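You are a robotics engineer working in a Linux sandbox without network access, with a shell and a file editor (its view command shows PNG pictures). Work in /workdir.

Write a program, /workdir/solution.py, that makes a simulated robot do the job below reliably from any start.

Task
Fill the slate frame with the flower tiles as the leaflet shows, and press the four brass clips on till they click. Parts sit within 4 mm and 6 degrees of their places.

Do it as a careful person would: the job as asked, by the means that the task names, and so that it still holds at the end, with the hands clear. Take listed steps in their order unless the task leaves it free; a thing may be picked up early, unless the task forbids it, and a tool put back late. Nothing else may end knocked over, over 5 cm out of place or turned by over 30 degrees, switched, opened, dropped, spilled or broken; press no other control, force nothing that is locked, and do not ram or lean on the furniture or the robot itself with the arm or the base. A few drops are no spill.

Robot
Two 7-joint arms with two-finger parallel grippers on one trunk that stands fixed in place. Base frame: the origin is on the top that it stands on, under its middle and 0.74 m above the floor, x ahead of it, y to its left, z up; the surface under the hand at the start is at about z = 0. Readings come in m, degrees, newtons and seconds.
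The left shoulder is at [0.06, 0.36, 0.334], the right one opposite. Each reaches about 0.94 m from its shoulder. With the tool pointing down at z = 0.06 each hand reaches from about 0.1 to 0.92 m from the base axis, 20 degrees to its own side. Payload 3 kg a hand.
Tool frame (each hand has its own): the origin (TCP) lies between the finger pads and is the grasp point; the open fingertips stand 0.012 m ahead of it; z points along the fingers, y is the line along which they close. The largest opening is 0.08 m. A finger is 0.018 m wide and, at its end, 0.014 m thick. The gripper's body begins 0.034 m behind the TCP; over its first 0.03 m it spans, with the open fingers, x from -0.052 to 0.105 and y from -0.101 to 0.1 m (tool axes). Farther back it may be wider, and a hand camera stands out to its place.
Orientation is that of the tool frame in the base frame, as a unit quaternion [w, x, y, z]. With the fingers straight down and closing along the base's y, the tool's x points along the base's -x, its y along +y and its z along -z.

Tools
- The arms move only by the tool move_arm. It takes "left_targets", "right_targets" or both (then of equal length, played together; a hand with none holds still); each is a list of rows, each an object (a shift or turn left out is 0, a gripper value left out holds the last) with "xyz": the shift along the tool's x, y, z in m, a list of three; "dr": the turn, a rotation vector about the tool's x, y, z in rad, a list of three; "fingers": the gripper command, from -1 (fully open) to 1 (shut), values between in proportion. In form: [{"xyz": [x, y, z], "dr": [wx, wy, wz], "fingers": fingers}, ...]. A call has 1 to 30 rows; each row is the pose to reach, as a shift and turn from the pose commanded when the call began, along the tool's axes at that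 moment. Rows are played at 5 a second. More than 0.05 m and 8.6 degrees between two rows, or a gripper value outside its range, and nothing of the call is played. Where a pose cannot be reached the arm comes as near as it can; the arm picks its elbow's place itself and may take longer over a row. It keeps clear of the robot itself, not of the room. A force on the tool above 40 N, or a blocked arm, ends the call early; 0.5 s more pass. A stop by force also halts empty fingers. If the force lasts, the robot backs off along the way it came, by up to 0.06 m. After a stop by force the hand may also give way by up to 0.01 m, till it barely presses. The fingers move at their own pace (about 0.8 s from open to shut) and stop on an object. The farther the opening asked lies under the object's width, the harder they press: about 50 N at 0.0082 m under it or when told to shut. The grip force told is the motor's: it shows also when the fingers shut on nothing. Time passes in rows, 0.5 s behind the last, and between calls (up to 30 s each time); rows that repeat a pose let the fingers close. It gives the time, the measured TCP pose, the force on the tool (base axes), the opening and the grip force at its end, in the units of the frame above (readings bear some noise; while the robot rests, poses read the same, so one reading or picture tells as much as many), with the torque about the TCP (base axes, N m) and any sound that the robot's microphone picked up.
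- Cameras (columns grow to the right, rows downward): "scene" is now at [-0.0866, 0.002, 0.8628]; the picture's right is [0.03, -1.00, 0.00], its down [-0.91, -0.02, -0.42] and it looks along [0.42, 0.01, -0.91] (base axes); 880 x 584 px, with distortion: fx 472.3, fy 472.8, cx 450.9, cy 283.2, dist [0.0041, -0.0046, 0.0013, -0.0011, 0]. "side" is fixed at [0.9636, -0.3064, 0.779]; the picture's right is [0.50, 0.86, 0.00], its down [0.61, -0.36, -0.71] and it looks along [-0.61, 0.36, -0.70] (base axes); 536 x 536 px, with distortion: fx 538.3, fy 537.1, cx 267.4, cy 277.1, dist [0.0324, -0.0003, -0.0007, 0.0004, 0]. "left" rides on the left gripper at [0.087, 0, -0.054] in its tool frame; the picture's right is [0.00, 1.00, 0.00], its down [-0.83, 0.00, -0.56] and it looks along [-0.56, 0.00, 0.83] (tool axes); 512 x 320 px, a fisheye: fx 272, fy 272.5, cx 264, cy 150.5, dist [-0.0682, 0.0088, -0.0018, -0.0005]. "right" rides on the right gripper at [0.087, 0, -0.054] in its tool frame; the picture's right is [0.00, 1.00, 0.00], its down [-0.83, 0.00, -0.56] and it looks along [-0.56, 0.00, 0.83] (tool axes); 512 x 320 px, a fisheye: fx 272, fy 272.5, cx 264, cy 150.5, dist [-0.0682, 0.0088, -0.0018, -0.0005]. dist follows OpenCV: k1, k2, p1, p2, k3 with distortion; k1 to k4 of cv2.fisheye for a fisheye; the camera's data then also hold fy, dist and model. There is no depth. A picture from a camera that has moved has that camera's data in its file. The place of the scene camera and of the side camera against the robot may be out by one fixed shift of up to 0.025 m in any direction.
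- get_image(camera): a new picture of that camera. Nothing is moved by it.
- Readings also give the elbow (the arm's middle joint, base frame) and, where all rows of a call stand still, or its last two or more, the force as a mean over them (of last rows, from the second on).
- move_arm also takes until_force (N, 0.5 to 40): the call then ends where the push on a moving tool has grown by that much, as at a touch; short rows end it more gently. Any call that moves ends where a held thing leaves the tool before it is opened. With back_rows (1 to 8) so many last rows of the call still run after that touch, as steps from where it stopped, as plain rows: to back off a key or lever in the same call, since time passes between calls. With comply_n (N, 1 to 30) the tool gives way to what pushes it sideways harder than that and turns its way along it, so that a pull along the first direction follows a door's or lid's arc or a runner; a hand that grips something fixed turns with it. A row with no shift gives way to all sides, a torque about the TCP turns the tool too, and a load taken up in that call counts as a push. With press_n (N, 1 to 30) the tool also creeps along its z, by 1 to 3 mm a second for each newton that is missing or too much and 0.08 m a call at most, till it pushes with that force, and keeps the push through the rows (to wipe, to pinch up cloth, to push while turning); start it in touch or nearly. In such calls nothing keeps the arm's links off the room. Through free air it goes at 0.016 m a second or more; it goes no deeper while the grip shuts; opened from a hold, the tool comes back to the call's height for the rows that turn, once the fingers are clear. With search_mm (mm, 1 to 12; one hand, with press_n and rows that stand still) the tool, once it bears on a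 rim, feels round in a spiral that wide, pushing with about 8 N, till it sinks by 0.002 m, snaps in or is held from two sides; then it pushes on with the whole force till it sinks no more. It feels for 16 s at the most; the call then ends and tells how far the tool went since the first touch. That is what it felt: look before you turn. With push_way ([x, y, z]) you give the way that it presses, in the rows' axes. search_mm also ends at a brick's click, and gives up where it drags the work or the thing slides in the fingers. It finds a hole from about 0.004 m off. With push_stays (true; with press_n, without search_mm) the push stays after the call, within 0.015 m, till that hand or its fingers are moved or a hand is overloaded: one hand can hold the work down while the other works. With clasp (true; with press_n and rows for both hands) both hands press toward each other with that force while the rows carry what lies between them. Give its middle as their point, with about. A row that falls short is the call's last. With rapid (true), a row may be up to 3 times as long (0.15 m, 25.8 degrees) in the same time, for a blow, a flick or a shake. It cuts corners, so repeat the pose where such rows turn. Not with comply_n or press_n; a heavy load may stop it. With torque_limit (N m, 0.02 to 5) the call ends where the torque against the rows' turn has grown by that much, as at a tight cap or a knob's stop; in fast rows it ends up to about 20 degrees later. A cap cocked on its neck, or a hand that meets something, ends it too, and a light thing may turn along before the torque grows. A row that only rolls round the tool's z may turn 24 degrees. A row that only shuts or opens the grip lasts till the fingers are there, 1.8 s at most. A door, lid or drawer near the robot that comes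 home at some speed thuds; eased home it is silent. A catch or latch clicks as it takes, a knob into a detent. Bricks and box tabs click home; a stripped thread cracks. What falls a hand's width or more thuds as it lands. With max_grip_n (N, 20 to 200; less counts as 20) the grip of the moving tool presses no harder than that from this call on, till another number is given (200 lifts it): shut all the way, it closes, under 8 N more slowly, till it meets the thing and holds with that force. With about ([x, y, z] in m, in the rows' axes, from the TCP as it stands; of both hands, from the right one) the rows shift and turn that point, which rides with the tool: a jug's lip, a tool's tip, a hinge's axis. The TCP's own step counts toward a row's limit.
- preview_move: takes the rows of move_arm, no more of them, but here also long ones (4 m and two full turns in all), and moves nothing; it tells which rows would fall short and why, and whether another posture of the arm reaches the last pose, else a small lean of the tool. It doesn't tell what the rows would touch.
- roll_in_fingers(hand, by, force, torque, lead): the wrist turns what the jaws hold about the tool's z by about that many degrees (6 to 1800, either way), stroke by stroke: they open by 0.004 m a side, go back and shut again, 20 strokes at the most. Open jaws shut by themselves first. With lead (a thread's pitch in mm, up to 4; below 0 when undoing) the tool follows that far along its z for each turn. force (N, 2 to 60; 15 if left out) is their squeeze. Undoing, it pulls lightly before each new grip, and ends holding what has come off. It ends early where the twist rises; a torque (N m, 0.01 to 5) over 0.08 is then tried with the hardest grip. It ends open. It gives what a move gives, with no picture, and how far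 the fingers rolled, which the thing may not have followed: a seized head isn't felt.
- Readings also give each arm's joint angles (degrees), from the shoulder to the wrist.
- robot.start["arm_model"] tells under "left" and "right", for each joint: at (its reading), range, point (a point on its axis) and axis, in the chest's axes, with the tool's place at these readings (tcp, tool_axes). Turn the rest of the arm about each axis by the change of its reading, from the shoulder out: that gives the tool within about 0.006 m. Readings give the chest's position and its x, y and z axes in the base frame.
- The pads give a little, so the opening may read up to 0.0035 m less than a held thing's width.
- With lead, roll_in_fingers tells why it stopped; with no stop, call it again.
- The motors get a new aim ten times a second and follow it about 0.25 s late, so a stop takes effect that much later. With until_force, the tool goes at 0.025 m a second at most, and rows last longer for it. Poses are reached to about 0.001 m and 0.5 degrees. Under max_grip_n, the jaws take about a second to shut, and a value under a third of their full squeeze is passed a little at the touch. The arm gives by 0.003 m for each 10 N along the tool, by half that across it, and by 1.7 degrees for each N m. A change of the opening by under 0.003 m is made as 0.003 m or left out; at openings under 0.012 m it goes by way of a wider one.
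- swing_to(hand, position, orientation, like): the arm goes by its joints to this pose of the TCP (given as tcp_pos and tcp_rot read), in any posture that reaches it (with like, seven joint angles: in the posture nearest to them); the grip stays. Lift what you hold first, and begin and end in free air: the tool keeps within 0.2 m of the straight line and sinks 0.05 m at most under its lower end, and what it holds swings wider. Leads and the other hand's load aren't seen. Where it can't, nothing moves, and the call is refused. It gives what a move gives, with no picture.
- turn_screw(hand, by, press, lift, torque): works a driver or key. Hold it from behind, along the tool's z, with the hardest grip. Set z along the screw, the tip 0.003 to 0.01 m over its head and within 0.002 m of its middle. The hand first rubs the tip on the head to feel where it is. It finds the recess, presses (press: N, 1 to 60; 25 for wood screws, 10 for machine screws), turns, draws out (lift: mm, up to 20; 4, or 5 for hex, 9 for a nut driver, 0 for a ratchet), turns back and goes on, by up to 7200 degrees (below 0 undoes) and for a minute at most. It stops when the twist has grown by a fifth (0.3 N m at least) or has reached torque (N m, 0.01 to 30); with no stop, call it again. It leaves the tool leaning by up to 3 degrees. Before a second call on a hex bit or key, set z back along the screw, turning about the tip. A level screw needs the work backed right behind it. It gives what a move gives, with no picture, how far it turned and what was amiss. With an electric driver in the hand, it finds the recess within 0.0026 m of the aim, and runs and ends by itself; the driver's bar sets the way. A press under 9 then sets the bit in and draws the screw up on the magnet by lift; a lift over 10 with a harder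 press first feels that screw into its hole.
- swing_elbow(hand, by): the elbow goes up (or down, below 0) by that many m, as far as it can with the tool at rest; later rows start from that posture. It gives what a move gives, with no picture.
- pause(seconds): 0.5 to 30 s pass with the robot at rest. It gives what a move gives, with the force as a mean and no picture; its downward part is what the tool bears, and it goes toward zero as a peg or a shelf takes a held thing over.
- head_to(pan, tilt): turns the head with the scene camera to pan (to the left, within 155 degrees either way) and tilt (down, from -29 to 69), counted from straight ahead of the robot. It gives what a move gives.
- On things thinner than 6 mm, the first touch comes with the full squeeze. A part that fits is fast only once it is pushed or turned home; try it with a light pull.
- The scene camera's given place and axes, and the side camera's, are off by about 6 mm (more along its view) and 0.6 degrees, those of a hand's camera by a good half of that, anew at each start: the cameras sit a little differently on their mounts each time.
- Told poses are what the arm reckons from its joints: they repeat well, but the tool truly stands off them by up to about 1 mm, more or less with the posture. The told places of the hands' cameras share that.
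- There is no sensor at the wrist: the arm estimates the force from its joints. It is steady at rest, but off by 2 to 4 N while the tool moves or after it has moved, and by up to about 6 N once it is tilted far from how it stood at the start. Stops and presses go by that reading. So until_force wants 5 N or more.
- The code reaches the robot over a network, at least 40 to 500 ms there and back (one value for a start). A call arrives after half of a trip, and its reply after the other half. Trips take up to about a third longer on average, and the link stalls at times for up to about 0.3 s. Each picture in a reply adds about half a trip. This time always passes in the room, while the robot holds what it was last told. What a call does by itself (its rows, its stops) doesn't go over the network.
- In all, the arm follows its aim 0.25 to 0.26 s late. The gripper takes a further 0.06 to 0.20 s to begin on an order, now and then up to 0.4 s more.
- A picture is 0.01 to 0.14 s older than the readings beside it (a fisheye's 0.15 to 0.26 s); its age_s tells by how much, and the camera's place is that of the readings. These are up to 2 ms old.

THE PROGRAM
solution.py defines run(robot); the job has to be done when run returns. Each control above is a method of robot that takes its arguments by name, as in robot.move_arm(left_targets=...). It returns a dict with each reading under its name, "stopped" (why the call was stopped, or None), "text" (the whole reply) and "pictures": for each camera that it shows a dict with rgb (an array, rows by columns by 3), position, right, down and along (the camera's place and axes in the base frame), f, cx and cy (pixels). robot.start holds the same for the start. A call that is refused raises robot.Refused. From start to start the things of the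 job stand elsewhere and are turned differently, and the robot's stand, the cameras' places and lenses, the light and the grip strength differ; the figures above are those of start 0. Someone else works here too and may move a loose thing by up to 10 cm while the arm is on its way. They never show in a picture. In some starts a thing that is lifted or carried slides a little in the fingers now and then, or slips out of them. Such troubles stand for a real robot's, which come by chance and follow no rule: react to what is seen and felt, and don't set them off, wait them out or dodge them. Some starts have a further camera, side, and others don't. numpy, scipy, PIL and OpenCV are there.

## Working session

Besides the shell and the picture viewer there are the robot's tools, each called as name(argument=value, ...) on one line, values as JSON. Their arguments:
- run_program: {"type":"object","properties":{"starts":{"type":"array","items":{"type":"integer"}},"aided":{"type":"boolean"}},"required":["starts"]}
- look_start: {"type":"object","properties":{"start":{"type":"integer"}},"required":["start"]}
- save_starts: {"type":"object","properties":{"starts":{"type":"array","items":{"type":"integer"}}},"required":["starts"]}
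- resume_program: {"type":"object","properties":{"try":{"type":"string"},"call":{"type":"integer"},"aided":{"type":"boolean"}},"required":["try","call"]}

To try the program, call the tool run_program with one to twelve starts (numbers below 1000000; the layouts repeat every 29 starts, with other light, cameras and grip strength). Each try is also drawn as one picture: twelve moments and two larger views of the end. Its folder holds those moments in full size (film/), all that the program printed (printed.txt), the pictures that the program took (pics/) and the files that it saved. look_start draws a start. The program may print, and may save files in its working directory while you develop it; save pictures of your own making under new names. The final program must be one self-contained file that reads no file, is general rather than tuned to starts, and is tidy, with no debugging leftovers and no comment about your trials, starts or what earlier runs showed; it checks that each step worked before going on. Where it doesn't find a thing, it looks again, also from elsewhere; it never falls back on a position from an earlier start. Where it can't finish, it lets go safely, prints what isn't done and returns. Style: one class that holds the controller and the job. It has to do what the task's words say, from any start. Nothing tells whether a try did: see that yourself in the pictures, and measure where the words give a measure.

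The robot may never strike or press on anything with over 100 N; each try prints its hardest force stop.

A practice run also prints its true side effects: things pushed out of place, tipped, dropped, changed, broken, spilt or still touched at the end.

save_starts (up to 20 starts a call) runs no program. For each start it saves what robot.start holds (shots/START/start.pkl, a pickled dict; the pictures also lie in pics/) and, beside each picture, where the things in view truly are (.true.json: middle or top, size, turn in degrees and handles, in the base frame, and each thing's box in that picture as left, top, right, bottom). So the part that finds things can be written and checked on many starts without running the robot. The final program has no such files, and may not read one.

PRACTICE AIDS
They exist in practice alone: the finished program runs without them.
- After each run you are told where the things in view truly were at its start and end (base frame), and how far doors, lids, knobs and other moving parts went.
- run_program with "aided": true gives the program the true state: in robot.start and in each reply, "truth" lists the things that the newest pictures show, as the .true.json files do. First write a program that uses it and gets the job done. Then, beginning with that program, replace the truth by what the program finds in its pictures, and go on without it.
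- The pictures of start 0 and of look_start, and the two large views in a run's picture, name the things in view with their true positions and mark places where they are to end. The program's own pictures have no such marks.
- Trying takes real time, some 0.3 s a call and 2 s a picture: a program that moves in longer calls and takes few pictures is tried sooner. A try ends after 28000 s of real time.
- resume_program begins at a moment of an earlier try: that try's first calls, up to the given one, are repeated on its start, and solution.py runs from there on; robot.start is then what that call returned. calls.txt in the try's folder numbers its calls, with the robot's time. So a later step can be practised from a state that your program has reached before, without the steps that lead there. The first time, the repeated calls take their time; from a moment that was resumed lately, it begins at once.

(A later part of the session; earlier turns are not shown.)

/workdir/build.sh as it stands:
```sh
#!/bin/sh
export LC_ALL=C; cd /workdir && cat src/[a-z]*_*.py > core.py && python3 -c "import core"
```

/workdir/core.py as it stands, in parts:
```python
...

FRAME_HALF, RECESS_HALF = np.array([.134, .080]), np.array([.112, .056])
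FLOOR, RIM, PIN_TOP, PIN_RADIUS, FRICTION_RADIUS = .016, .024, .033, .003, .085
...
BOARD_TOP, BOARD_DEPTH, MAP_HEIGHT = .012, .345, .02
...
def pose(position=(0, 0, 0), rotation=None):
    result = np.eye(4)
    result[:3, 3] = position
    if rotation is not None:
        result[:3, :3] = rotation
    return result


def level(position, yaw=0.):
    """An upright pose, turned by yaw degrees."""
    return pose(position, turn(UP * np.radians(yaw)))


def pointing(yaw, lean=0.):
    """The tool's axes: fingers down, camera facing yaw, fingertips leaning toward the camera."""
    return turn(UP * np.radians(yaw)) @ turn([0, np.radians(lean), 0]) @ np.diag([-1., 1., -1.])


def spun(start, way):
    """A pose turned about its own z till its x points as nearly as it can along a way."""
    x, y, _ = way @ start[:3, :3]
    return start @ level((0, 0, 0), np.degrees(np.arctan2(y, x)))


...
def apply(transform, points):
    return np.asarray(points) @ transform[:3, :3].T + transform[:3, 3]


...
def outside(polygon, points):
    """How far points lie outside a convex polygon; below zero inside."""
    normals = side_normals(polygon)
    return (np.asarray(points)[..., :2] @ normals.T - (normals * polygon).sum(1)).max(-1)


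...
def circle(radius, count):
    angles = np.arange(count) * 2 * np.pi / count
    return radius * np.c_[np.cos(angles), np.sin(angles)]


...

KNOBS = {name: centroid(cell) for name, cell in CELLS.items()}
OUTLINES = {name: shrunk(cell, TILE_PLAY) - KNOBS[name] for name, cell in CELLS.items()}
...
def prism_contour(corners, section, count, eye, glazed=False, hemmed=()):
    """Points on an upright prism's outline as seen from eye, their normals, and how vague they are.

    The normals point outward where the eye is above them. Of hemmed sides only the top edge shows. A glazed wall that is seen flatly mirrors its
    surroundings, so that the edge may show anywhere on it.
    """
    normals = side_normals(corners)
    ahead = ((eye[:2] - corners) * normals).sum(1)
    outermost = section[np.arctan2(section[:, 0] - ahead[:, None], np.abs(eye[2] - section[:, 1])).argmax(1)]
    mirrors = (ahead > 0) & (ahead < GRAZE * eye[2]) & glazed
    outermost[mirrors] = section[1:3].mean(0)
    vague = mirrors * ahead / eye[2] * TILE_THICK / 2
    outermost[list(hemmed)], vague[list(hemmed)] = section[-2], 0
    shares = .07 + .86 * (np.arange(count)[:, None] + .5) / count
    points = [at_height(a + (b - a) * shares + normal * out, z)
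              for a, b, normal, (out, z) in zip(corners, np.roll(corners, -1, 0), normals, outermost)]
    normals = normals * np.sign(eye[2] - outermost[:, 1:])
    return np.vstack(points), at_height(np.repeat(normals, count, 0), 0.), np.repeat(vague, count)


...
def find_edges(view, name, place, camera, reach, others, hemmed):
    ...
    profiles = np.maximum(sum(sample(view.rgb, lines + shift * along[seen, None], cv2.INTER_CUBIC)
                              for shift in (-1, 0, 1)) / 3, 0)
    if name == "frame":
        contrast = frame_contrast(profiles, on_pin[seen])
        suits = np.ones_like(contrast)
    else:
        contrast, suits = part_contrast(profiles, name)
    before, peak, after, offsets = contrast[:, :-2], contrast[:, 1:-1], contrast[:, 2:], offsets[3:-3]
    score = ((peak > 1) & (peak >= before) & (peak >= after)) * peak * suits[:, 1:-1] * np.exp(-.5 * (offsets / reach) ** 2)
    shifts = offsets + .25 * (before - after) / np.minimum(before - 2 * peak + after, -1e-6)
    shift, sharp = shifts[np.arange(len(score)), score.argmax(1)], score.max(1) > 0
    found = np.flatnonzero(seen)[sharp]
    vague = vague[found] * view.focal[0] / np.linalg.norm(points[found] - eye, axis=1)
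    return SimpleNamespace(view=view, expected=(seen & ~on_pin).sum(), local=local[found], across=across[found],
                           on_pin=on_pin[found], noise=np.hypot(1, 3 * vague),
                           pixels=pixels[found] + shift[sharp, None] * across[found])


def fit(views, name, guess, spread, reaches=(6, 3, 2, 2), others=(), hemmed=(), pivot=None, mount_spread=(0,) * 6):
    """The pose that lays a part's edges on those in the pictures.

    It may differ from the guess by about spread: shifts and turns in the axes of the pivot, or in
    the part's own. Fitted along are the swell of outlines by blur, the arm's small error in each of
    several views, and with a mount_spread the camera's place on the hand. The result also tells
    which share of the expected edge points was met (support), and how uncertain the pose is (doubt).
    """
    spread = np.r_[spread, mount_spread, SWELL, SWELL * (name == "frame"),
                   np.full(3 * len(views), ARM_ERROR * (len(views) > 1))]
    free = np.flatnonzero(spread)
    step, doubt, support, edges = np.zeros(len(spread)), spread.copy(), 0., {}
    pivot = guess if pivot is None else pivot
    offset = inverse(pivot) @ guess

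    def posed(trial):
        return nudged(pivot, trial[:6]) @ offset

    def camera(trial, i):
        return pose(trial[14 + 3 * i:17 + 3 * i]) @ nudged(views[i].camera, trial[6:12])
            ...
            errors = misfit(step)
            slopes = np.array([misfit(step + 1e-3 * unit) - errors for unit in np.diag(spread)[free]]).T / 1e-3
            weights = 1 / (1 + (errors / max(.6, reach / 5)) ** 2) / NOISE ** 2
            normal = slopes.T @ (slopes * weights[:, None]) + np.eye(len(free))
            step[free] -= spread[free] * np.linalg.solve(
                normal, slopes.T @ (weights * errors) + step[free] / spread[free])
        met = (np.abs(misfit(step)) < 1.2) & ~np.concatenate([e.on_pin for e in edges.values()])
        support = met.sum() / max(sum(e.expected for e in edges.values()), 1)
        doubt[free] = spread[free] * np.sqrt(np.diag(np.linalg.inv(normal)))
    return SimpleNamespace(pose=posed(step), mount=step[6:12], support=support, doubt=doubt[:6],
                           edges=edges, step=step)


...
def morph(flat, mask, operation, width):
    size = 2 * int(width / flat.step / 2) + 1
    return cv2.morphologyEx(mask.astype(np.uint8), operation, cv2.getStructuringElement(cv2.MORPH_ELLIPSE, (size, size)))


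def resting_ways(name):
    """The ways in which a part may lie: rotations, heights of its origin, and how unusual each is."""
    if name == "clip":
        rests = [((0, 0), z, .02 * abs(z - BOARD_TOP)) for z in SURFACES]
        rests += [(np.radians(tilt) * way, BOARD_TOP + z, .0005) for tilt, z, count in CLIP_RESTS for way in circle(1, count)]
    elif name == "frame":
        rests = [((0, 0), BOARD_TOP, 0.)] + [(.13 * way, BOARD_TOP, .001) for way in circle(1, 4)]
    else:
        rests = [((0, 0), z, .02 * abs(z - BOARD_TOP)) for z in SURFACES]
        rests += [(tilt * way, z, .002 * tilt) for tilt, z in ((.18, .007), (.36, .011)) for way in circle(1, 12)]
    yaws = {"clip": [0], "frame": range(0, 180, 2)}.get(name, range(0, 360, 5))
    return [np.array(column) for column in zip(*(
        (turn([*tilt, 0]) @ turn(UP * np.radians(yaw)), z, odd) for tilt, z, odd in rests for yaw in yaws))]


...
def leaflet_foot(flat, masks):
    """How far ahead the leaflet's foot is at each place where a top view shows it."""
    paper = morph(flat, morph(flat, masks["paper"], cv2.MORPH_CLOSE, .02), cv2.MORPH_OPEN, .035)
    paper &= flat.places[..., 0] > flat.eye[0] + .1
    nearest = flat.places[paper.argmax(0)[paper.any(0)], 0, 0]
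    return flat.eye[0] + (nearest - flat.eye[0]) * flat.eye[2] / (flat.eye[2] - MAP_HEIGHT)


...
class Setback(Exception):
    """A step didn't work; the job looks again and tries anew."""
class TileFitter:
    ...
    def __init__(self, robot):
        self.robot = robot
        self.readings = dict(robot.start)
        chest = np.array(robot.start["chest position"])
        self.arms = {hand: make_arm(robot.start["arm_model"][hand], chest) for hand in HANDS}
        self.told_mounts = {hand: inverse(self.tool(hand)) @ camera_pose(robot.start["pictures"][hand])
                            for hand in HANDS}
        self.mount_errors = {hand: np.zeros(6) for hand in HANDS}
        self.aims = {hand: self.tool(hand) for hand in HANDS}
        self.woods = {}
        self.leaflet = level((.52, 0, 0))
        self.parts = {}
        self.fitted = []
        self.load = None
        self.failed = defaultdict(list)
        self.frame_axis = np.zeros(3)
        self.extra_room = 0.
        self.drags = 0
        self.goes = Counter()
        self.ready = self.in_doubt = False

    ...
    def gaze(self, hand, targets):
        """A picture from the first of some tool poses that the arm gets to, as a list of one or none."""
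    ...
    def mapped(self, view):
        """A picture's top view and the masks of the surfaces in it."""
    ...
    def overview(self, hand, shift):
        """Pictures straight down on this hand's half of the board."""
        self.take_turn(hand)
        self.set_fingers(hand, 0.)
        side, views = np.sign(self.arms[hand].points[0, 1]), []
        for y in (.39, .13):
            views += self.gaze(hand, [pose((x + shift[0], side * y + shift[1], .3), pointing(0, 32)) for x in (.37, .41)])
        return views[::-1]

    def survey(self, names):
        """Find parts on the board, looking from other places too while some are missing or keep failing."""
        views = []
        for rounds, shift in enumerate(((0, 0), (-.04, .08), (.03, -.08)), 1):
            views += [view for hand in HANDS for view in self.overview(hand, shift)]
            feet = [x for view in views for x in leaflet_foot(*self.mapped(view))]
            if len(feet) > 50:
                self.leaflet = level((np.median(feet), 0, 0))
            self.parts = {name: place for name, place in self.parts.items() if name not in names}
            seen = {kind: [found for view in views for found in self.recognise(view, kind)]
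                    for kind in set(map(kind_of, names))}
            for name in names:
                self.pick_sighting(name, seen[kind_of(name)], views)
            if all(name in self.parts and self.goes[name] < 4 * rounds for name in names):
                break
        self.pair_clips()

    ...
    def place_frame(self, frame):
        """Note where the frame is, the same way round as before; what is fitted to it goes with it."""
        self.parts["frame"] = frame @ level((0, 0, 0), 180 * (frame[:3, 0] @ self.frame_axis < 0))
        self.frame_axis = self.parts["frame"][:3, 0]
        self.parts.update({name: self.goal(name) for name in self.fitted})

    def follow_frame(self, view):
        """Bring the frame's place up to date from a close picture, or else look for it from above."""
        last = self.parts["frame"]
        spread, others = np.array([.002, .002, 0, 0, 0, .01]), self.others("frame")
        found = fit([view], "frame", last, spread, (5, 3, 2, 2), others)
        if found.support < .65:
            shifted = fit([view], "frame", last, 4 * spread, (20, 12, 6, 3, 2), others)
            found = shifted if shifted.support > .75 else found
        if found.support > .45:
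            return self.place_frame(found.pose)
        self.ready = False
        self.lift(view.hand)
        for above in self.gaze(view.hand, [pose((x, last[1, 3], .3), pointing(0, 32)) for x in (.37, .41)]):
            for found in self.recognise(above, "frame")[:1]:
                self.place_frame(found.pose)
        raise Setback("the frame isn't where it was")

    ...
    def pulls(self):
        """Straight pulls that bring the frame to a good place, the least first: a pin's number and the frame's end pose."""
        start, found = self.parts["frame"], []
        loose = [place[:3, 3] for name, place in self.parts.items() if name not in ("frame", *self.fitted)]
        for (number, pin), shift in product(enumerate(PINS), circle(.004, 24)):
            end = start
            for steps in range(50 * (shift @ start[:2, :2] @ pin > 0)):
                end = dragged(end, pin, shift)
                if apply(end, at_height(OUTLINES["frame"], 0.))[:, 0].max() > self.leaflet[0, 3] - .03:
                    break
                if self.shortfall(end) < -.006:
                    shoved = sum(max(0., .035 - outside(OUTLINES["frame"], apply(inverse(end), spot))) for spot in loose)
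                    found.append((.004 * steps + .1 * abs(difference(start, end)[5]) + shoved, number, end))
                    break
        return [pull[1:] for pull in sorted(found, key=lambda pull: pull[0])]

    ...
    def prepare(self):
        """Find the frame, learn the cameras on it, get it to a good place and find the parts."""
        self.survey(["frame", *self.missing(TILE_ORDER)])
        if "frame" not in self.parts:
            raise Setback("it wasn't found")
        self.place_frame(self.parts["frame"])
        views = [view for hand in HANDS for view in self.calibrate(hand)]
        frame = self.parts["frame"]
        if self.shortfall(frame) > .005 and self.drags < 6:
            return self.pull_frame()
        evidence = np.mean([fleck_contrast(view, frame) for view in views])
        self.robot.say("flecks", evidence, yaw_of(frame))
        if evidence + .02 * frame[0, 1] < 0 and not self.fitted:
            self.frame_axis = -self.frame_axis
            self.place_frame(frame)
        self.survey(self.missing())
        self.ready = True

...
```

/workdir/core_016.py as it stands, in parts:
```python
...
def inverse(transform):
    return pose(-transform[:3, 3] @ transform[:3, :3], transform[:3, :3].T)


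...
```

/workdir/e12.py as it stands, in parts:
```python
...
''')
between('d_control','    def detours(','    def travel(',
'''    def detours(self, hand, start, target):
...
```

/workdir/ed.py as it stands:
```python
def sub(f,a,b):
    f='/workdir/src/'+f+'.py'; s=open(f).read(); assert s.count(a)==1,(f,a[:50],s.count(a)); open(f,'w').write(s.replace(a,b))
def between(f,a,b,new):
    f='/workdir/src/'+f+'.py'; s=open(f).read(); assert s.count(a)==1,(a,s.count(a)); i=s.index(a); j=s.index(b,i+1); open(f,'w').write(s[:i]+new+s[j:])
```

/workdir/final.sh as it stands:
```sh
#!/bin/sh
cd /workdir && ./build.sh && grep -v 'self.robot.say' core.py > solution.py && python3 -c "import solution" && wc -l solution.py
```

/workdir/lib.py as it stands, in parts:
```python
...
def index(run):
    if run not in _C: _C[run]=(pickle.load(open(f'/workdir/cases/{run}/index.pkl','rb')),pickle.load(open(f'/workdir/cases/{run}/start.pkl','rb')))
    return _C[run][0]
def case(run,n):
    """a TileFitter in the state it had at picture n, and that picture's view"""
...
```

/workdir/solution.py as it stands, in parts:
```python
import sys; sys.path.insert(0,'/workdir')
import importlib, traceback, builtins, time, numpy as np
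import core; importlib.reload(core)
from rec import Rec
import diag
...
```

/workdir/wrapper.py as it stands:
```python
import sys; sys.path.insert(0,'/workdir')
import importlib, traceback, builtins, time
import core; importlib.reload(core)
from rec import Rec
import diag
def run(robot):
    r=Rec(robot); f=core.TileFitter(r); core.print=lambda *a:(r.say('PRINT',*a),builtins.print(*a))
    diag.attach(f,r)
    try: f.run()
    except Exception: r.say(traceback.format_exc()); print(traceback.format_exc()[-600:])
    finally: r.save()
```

```bash
cd /workdir && grep -n "doubt\|\.edges\|\.step" diag.py lib.py sv.py ex.py fake.py rec.py | head -20; awk 'length>120{print FILENAME":"FNR": "length}' src/*.py; python3 -m pyflakes core.py 2>&1 | head; cat sv.py; cat lib.py | head -70
```

```text
diag.py:33:    wrap('follow_frame',lambda v:'sup %.2f doubt %s at %s %.2f %s'%(last['r'].support,(last['r'].doubt*U)[[0,1,5]],f.parts['frame'][:2,3]*1e3,yaw_of(f.parts['frame']),err(r,'frame',f.parts['frame'])))
lib.py:27:        for i,e in r.edges.items():
lib.py:29:                res=((project(v,apply(r.pose,e.local),pose(r.step[14+3*i:17+3*i])@nudged(v.camera,r.mount))-e.pixels)*e.across).sum(1)
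src/b_vision.py:75: 145
src/b_vision.py:175: 124
src/bb_find.py:36: 121
src/bb_find.py:43: 126
src/e_look.py:90: 122
src/f_job.py:280: 136
src/f_job.py:295: 124
src/f_job.py:305: 121
python3.13: No module named pyflakes
"""replays recorded surveys (first round only): python3 sv.py [core module] [filter]"""
import sys,os,importlib,collections,time
mod=sys.argv[1] if len(sys.argv)>1 else 'core'
sys.modules['core']=importlib.import_module(mod)
from lib import *
from multiprocessing import Pool
def groups(run):
    G=[]; last=-99
    for n,c in index(run).items():
        if 'survey' in c['snap']['stack']:
            if not G or prev_other or len(G[-1])==4: G.append([]); G[-1].append(n); first=prev_other; F.append(prev_other)
            else: G[-1].append(n)
            prev_other=False
        else: prev_other=True
    return G
def job(a):
    run,ns=a; f,v=case(run,ns[0]); V=[case(run,n)[1] for n in ns]; T={}
    for v in V:
        for t in v.truth: T[(t['name'],*np.round(t['centre'],2))]=t
    calls=[]
    def overview(h,shift):
        return [v for v in V if v.hand==h][::-1] if shift==(0,0) else (_ for _ in ()).throw(StopIteration)
    f.overview=overview; names=f.missing()
    try: f.survey(names)
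    except (StopIteration,RuntimeError): pass
    out=[]; clips=[f.parts[c] for c in names if c in CLIPS and c in f.parts]; used=set()
    for t in T.values():
        k=t['name'].split()[0]
        if k=='brass':
            if any(np.hypot(*(f.goal(c)[:2,3]-t['centre'][:2]))<.01 for c in f.fitted if c in CLIPS) or t['centre'][2]>.1: continue
            p=min(clips,key=lambda p:np.linalg.norm(apply(p,UP*.008)-t['centre']),default=None); k='clip'
            e=None if p is None else np.linalg.norm(apply(p,UP*.008)-t['centre'])*1e3
        elif k in names:
            p=f.parts.get(k); mid=(OUTLINES[k].min(0)+OUTLINES[k].max(0))/2
            e=None if p is None else np.linalg.norm(apply(p,[*mid,t['size'][2]/2])-t['centre'])*1e3
            if e is not None and t['tilt']<5 and abs((yaw_of(p)-t['yaw']+180)%360-180)>12: e+=20
        else: continue
        out.append((run,ns[0],k,t['tilt'],t['centre'][2],None if e is None or e>40 else round(e,1),None if p is None else round(tilt_of(p))))
    return out
if __name__=='__main__':
    J=[]
    for run in sorted(os.listdir('cases')):
        if len(sys.argv)>2 and sys.argv[2] not in run: continue
        G=[]; fresh=True; seen=collections.Counter()
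        for n,c in index(run).items():
            if 'survey' not in c['snap']['stack']: fresh=True; continue
            if fresh: G.append([]); fresh=False
            if len(G[-1])<4: G[-1].append(n)
        for g in G:
            c=index(run)[g[0]]
            if 'frame' in c['snap']['parts'] and c['snap']['mount_errors']['right'].any() and len(g)==4 and c['snap']['load'] is None:
                key=str(sorted((t['name'],*np.round(t['centre'],2)) for n in g for t in index(run)[n]['truth'] if 'tile' in t['name'] or 'clip' in t['name'])); seen[key]+=1
                if seen[key]==1: J.append((run,g))
    t=time.time(); R=sum(Pool(2).map(job,J,1),[]); print(len(J),'surveys %.0fs'%(time.time()-t))
    for kind in ('clip','tile'):
        A=[r for r in R if (r[2]=='clip')==(kind=='clip')]
        bad=[r for r in A if r[5] is None or r[5]>9 or abs(r[6]-r[3])>(14 if kind=='clip' else 17)]
        E=[r[5] for r in A if r[5] is not None]
        print(kind,len(A),'bad',len(bad),'err',np.percentile(E,[50,90,99]).round(1))
        for r in [r for r in bad if '026_start24' not in r[0] or r[3]>8][:30]: print('  ',*r)
        if kind=='clip': print('  odd ok:',[(r[3],r[6],float(r[5])) for r in A if r[3]>8 and r not in bad])
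import pickle,time,sys
from core import *
from dev import q2R
np.set_printoptions(precision=2,suppress=True,linewidth=200)
U=np.array([1e3]*3+[57.3]*3)
def readlog(run):
    import gzip,os
    p=f'/workdir/runs/{run}/rec.pkl'
    return pickle.load(open(p,'rb') if os.path.exists(p) else gzip.open(p+'.gz'))
def views(L,errs=None):
    s=L[0]['out']; M={h:inverse(pose(s[h+'_tcp_pos'],q2R(s[h+'_tcp_rot'])))@camera_pose(s['pictures'][h]) for h in HANDS}; V={}
    for l in L:
        if l['call']=='get_image' and l['args']['camera'] in HANDS:
            h=l['args']['camera']; v=make_view(h,l['out']['pictures'][h],M[h],(errs or {}).get(h,np.zeros(6)),l['st'][h+'_grip_width'])
            v.hand=h; v.truth=l['out'].get('truth'); v.tag=l['tag']; v.n=l['n']; V[l['n']]=v
    return V
def true_pose(t):
    n=t['name'].split()[0]
    if n in CELLS:
        mid=(OUTLINES[n].min(0)+OUTLINES[n].max(0))/2
        return level([*t['centre'][:2],t['centre'][2]-t['size'][2]/2],t['yaw'])@pose([*-mid,0])
    return level([*t['centre'][:2],t['centre'][2]-t['size'][2]/2],t['yaw'])
def tru(T,n): return [t for t in T if n in t['name']]
def overlay(v,results,Z=3,gain=1.,amp=10):
    im=cv2.resize(np.clip(v.rgb*gain,0,255).astype('u1'),None,fx=Z,fy=Z,interpolation=cv2.INTER_CUBIC)[:,:,::-1].copy()
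    for r in results:
        for i,e in r.edges.items():
            if e.view is v:
                res=((project(v,apply(r.pose,e.local),pose(r.step[14+3*i:17+3*i])@nudged(v.camera,r.mount))-e.pixels)*e.across).sum(1)
                for p,a,b in zip(e.pixels,e.across,res):
                    p=(p+.5)*Z-.5; cv2.circle(im,tuple(np.rint(p).astype(int)),1,(0,255,0),-1); cv2.line(im,tuple(np.rint(p).astype(int)),tuple(np.rint(p+a*b*amp).astype(int)),(0,0,255),1)
    return im
_C={}
def index(run):
    if run not in _C: _C[run]=(pickle.load(open(f'/workdir/cases/{run}/index.pkl','rb')),pickle.load(open(f'/workdir/cases/{run}/start.pkl','rb')))
    return _C[run][0]
def case(run,n):
    """a TileFitter in the state it had at picture n, and that picture's view"""
    import copy
    from types import SimpleNamespace as NS
    c=index(run)[n]; f=TileFitter(NS(start=_C[run][1],say=lambda *a:None))
    f.__dict__.update(copy.deepcopy(c['snap'])); f.readings.update(c['st']); h=c['hand']
    p=dict(c['pic'],rgb=cv2.imread(f'/workdir/cases/{run}/{n}.png')[:,:,::-1].copy())
    v=make_view(h,p,f.told_mounts[h],f.mount_errors[h],f.opening(h)); v.n=n; v.truth=c['truth']; f.truth=c['truth']
    return f,v
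def sheet(I,cols=2):
    I=list(I)
    while len(I)%cols: I.append(0*I[0])
    cv2.imwrite('/workdir/v/a.png',np.vstack([np.hstack(I[i:i+cols]) for i in range(0,len(I),cols)]))
def shot(v,rs=(),Z=2,label=''):
    im=overlay(v,rs,Z,gain=min(2.5,150/np.percentile(v.rgb,70)),amp=5); cv2.putText(im,f'{v.n} {label}',(5,25),0,.7,(255,255,255),2); return im
```

```bash
cd /workdir && python3 - <<'E'
from ed import *
sub('b_vision','''    The normals point outward where the eye is above them. Of hemmed sides only the top edge shows. A glazed wall that is seen flatly mirrors its
    surroundings, so that the edge may show anywhere on it.
''','''    The normals point outward where the eye is above them. Of hemmed sides only the top edge shows.
    A glazed wall that is seen flatly mirrors its surroundings, so that the edge may show anywhere on it.
''')
sub('b_vision','''    score = ((peak > 1) & (peak >= before) & (peak >= after)) * peak * suits[:, 1:-1] * np.exp(-.5 * (offsets / reach) ** 2)
''','''    is_peak = (peak > 1) & (peak >= before) & (peak >= after)
    score = is_peak * peak * suits[:, 1:-1] * np.exp(-.5 * (offsets / reach) ** 2)
''')
sub('b_vision','''    which share of the expected edge points was met (support), and how uncertain the pose is (doubt).
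''','''    which share of the expected edge points was met (support).
''')
sub('b_vision','step, doubt, support, edges = np.zeros(len(spread)), spread.copy(), 0., {}','step, support, edges = np.zeros(len(spread)), 0., {}')
sub('b_vision','''        doubt[free] = spread[free] * np.sqrt(np.diag(np.linalg.inv(normal)))
    return SimpleNamespace(pose=posed(step), mount=step[6:12], support=support, doubt=doubt[:6],
                           edges=edges, step=step)''','''    return SimpleNamespace(pose=posed(step), mount=step[6:12], support=support, edges=edges, step=step)''')
sub('bb_find','''    size = 2 * int(width / flat.step / 2) + 1
    return cv2.morphologyEx(mask.astype(np.uint8), operation, cv2.getStructuringElement(cv2.MORPH_ELLIPSE, (size, size)))
''','''    size = 2 * int(width / flat.step / 2) + 1
    disc = cv2.getStructuringElement(cv2.MORPH_ELLIPSE, (size, size))
    return cv2.morphologyEx(mask.astype(np.uint8), operation, disc)
''')
sub('bb_find','''        rests += [(np.radians(tilt) * way, BOARD_TOP + z, .0005) for tilt, z, count in CLIP_RESTS for way in circle(1, count)]
''','''        rests += [(np.radians(tilt) * way, BOARD_TOP + z, .0005)
                  for tilt, z, count in CLIP_RESTS for way in circle(1, count)]
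''')
sub('e_look','''            views += self.gaze(hand, [pose((x + shift[0], side * y + shift[1], .3), pointing(0, 32)) for x in (.37, .41)])
''','''            views += self.gaze(hand, lookouts(side * y + shift[1], shift[0]))
''')
sub('e_look','[pose((x, last[1, 3], .3), pointing(0, 32)) for x in (.37, .41)]','lookouts(last[1, 3])')
sub('a_head','''def spun(start, way):''','''def lookouts(y, ahead=0.):
    """Tool poses from which a hand's camera looks straight down on the board."""
    return [pose((x + ahead, y, .3), pointing(0, 32)) for x in (.37, .41)]


def spun(start, way):''')
sub('f_job','''        """Straight pulls that bring the frame to a good place, the least first: a pin's number and the frame's end pose."""''','''        """Straight pulls that bring the frame to a good place, the least first: a pin's number and the end pose."""''')
sub('f_job','''                    shoved = sum(max(0., .035 - outside(OUTLINES["frame"], apply(inverse(end), spot))) for spot in loose)
''','''                    shoved = sum(max(0., .035 - outside(OUTLINES["frame"], apply(inverse(end), spot)))
                                 for spot in loose)
''')
sub('d_control','self.leaflet = level((.52, 0, 0))','self.leaflet = SAFE_BOUND')
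sub('a_head','''KNOBS = {name''','''# Till the leaflet has been seen, the hands keep as near as if it stood here.
SAFE_BOUND = level((.52, 0, 0))
KNOBS = {name''')
sub('e_look','''                self.leaflet = level((np.median(feet), 0, 0))
''','''                self.leaflet = level((np.median(feet), 0, 0))
            if self.leaflet is SAFE_BOUND:
                continue
''')
sub('f_job','''            raise Setback("it wasn't found")
        self.place_frame(self.parts["frame"])''','''            raise Setback("it wasn't found in front of the leaflet")
        self.place_frame(self.parts["frame"])''')
s=open('diag.py').read()
s=s.replace("'sup %.2f doubt %s at %s %.2f %s'%(last['r'].support,(last['r'].doubt*U)[[0,1,5]],","'sup %.2f at %s %.2f %s'%(last['r'].support,")
open('diag.py','w').write(s)
open('final.sh','w').write('''#!/bin/sh
cd /workdir && ./build.sh && grep -v 'self.robot.say' core.py | sed 's/, edges=edges, step=step)/)/' > solution.py && python3 -c "import solution" && wc -l solution.py
''')
E
./build.sh; awk 'length>120{print FILENAME":"FNR": "length}' src/*.py
cat > h1.py <<'E'
from lib import *
import os
from multiprocessing import Pool
def job(run):
    ns=list(index(run))[:4]; f,_=case(run,ns[0]); V=[case(run,n)[1] for n in ns]
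    feet=[x for v in V for x in leaflet_foot(*f.mapped(v))]
    return run,len(feet),round(float(np.median(feet)),3)
R=Pool(2).map(job,sorted(os.listdir('cases'))); print(sorted(R,key=lambda r:r[1])[:5],min(r[2] for r in R),max(r[2] for r in R))
E
OMP_NUM_THREADS=1 python3 h1.py
python3 - <<'E'
import ast,re
s=open('/workdir/core.py').read(); t=ast.parse(s)
names=[n.name for n in ast.walk(t) if isinstance(n,(ast.FunctionDef,ast.ClassDef))]+[a.asname or a.name for n in ast.walk(t) if isinstance(n,(ast.Import,ast.ImportFrom)) for a in n.names]+[x.id for n in t.body if isinstance(n,ast.Assign) for tg in n.targets for x in ast.walk(tg) if isinstance(x,ast.Name)]
print([n for n in set(names) if len(re.findall(r'\b'+n+r'\b',s))<2])
for f in ast.walk(t):
    if isinstance(f,ast.FunctionDef):
        st={x.id for x in ast.walk(f) if isinstance(x,ast.Name) and isinstance(x.ctx,ast.Store)}|{a.arg for a in f.args.args}; ld={x.id for x in ast.walk(f) if isinstance(x,ast.Name) and isinstance(x.ctx,ast.Load)}
        if st-ld-{'_'}: print(f.name,st-ld-{'_'})
E
```

```text
src/f_job.py:280: 136
[('029_start85', 266, 0.562), ('034_start64', 279, 0.565), ('028_start43', 292, 0.561), ('026_start21', 304, 0.561), ('025_start21', 307, 0.562)] 0.553 0.567
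['__init__', 'RECESS_HALF']
```

```bash
cd /workdir && grep -ln RECESS_HALF *.py | tr '\n' ' '; python3 - <<'E'
from ed import *
sub('a_head','FRAME_HALF, RECESS_HALF = np.array([.134, .080]), np.array([.112, .056])','FRAME_HALF = np.array([.134, .080])')
E
./build.sh; export OMP_NUM_THREADS=1; (python3 fake.py 0 15 > f1.txt 2>&1 &) ; python3 fake.py 15 29 > f2.txt 2>&1; sleep 25; cat f1.txt f2.txt | cut -c1-150
```

```text
core.py core_016.py core_025.py core_031.py final_027.py 0 calls 328 drags 0 17s OK
1 calls 365 drags 0 18s OK
2 calls 300 drags 0 14s OK
3 calls 317 drags 0 16s OK
4 calls 320 drags 0 17s OK
5 calls 301 drags 0 15s OK
6 calls 420 drags 0 22s OK
7 calls 350 drags 0 17s OK
8 calls 447 drags 1 23s OK
9 calls 293 drags 0 13s OK
10 calls 366 drags 1 16s OK
11 calls 301 drags 0 13s OK
12 calls 335 drags 0 17s OK
13 calls 352 drags 1 16s OK
14 calls 367 drags 1 15s OK
15 calls 321 drags 0 19s OK
16 calls 346 drags 0 20s OK
17 calls 328 drags 0 20s OK
18 calls 333 drags 0 18s OK
19 calls 312 drags 0 16s OK
20 calls 304 drags 0 15s OK
21 calls 360 drags 1 18s OK
22 calls 373 drags 1 18s OK
23 calls 281 drags 0 13s OK
24 calls 336 drags 1 15s OK
25 calls 294 drags 0 12s OK
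26 calls 285 drags 0 13s OK
27 calls 360 drags 0 20s OK
28 calls 306 drags 0 16s OK
```

```bash
cd /workdir && cp -r src src_035 && ./final.sh && cp solution.py final_035.py && cp wrapper.py solution.py; df -h /workdir | tail -1
```

```text
1641 solution.py
/dev/vda        252G  9.3G   72G  12% /
```

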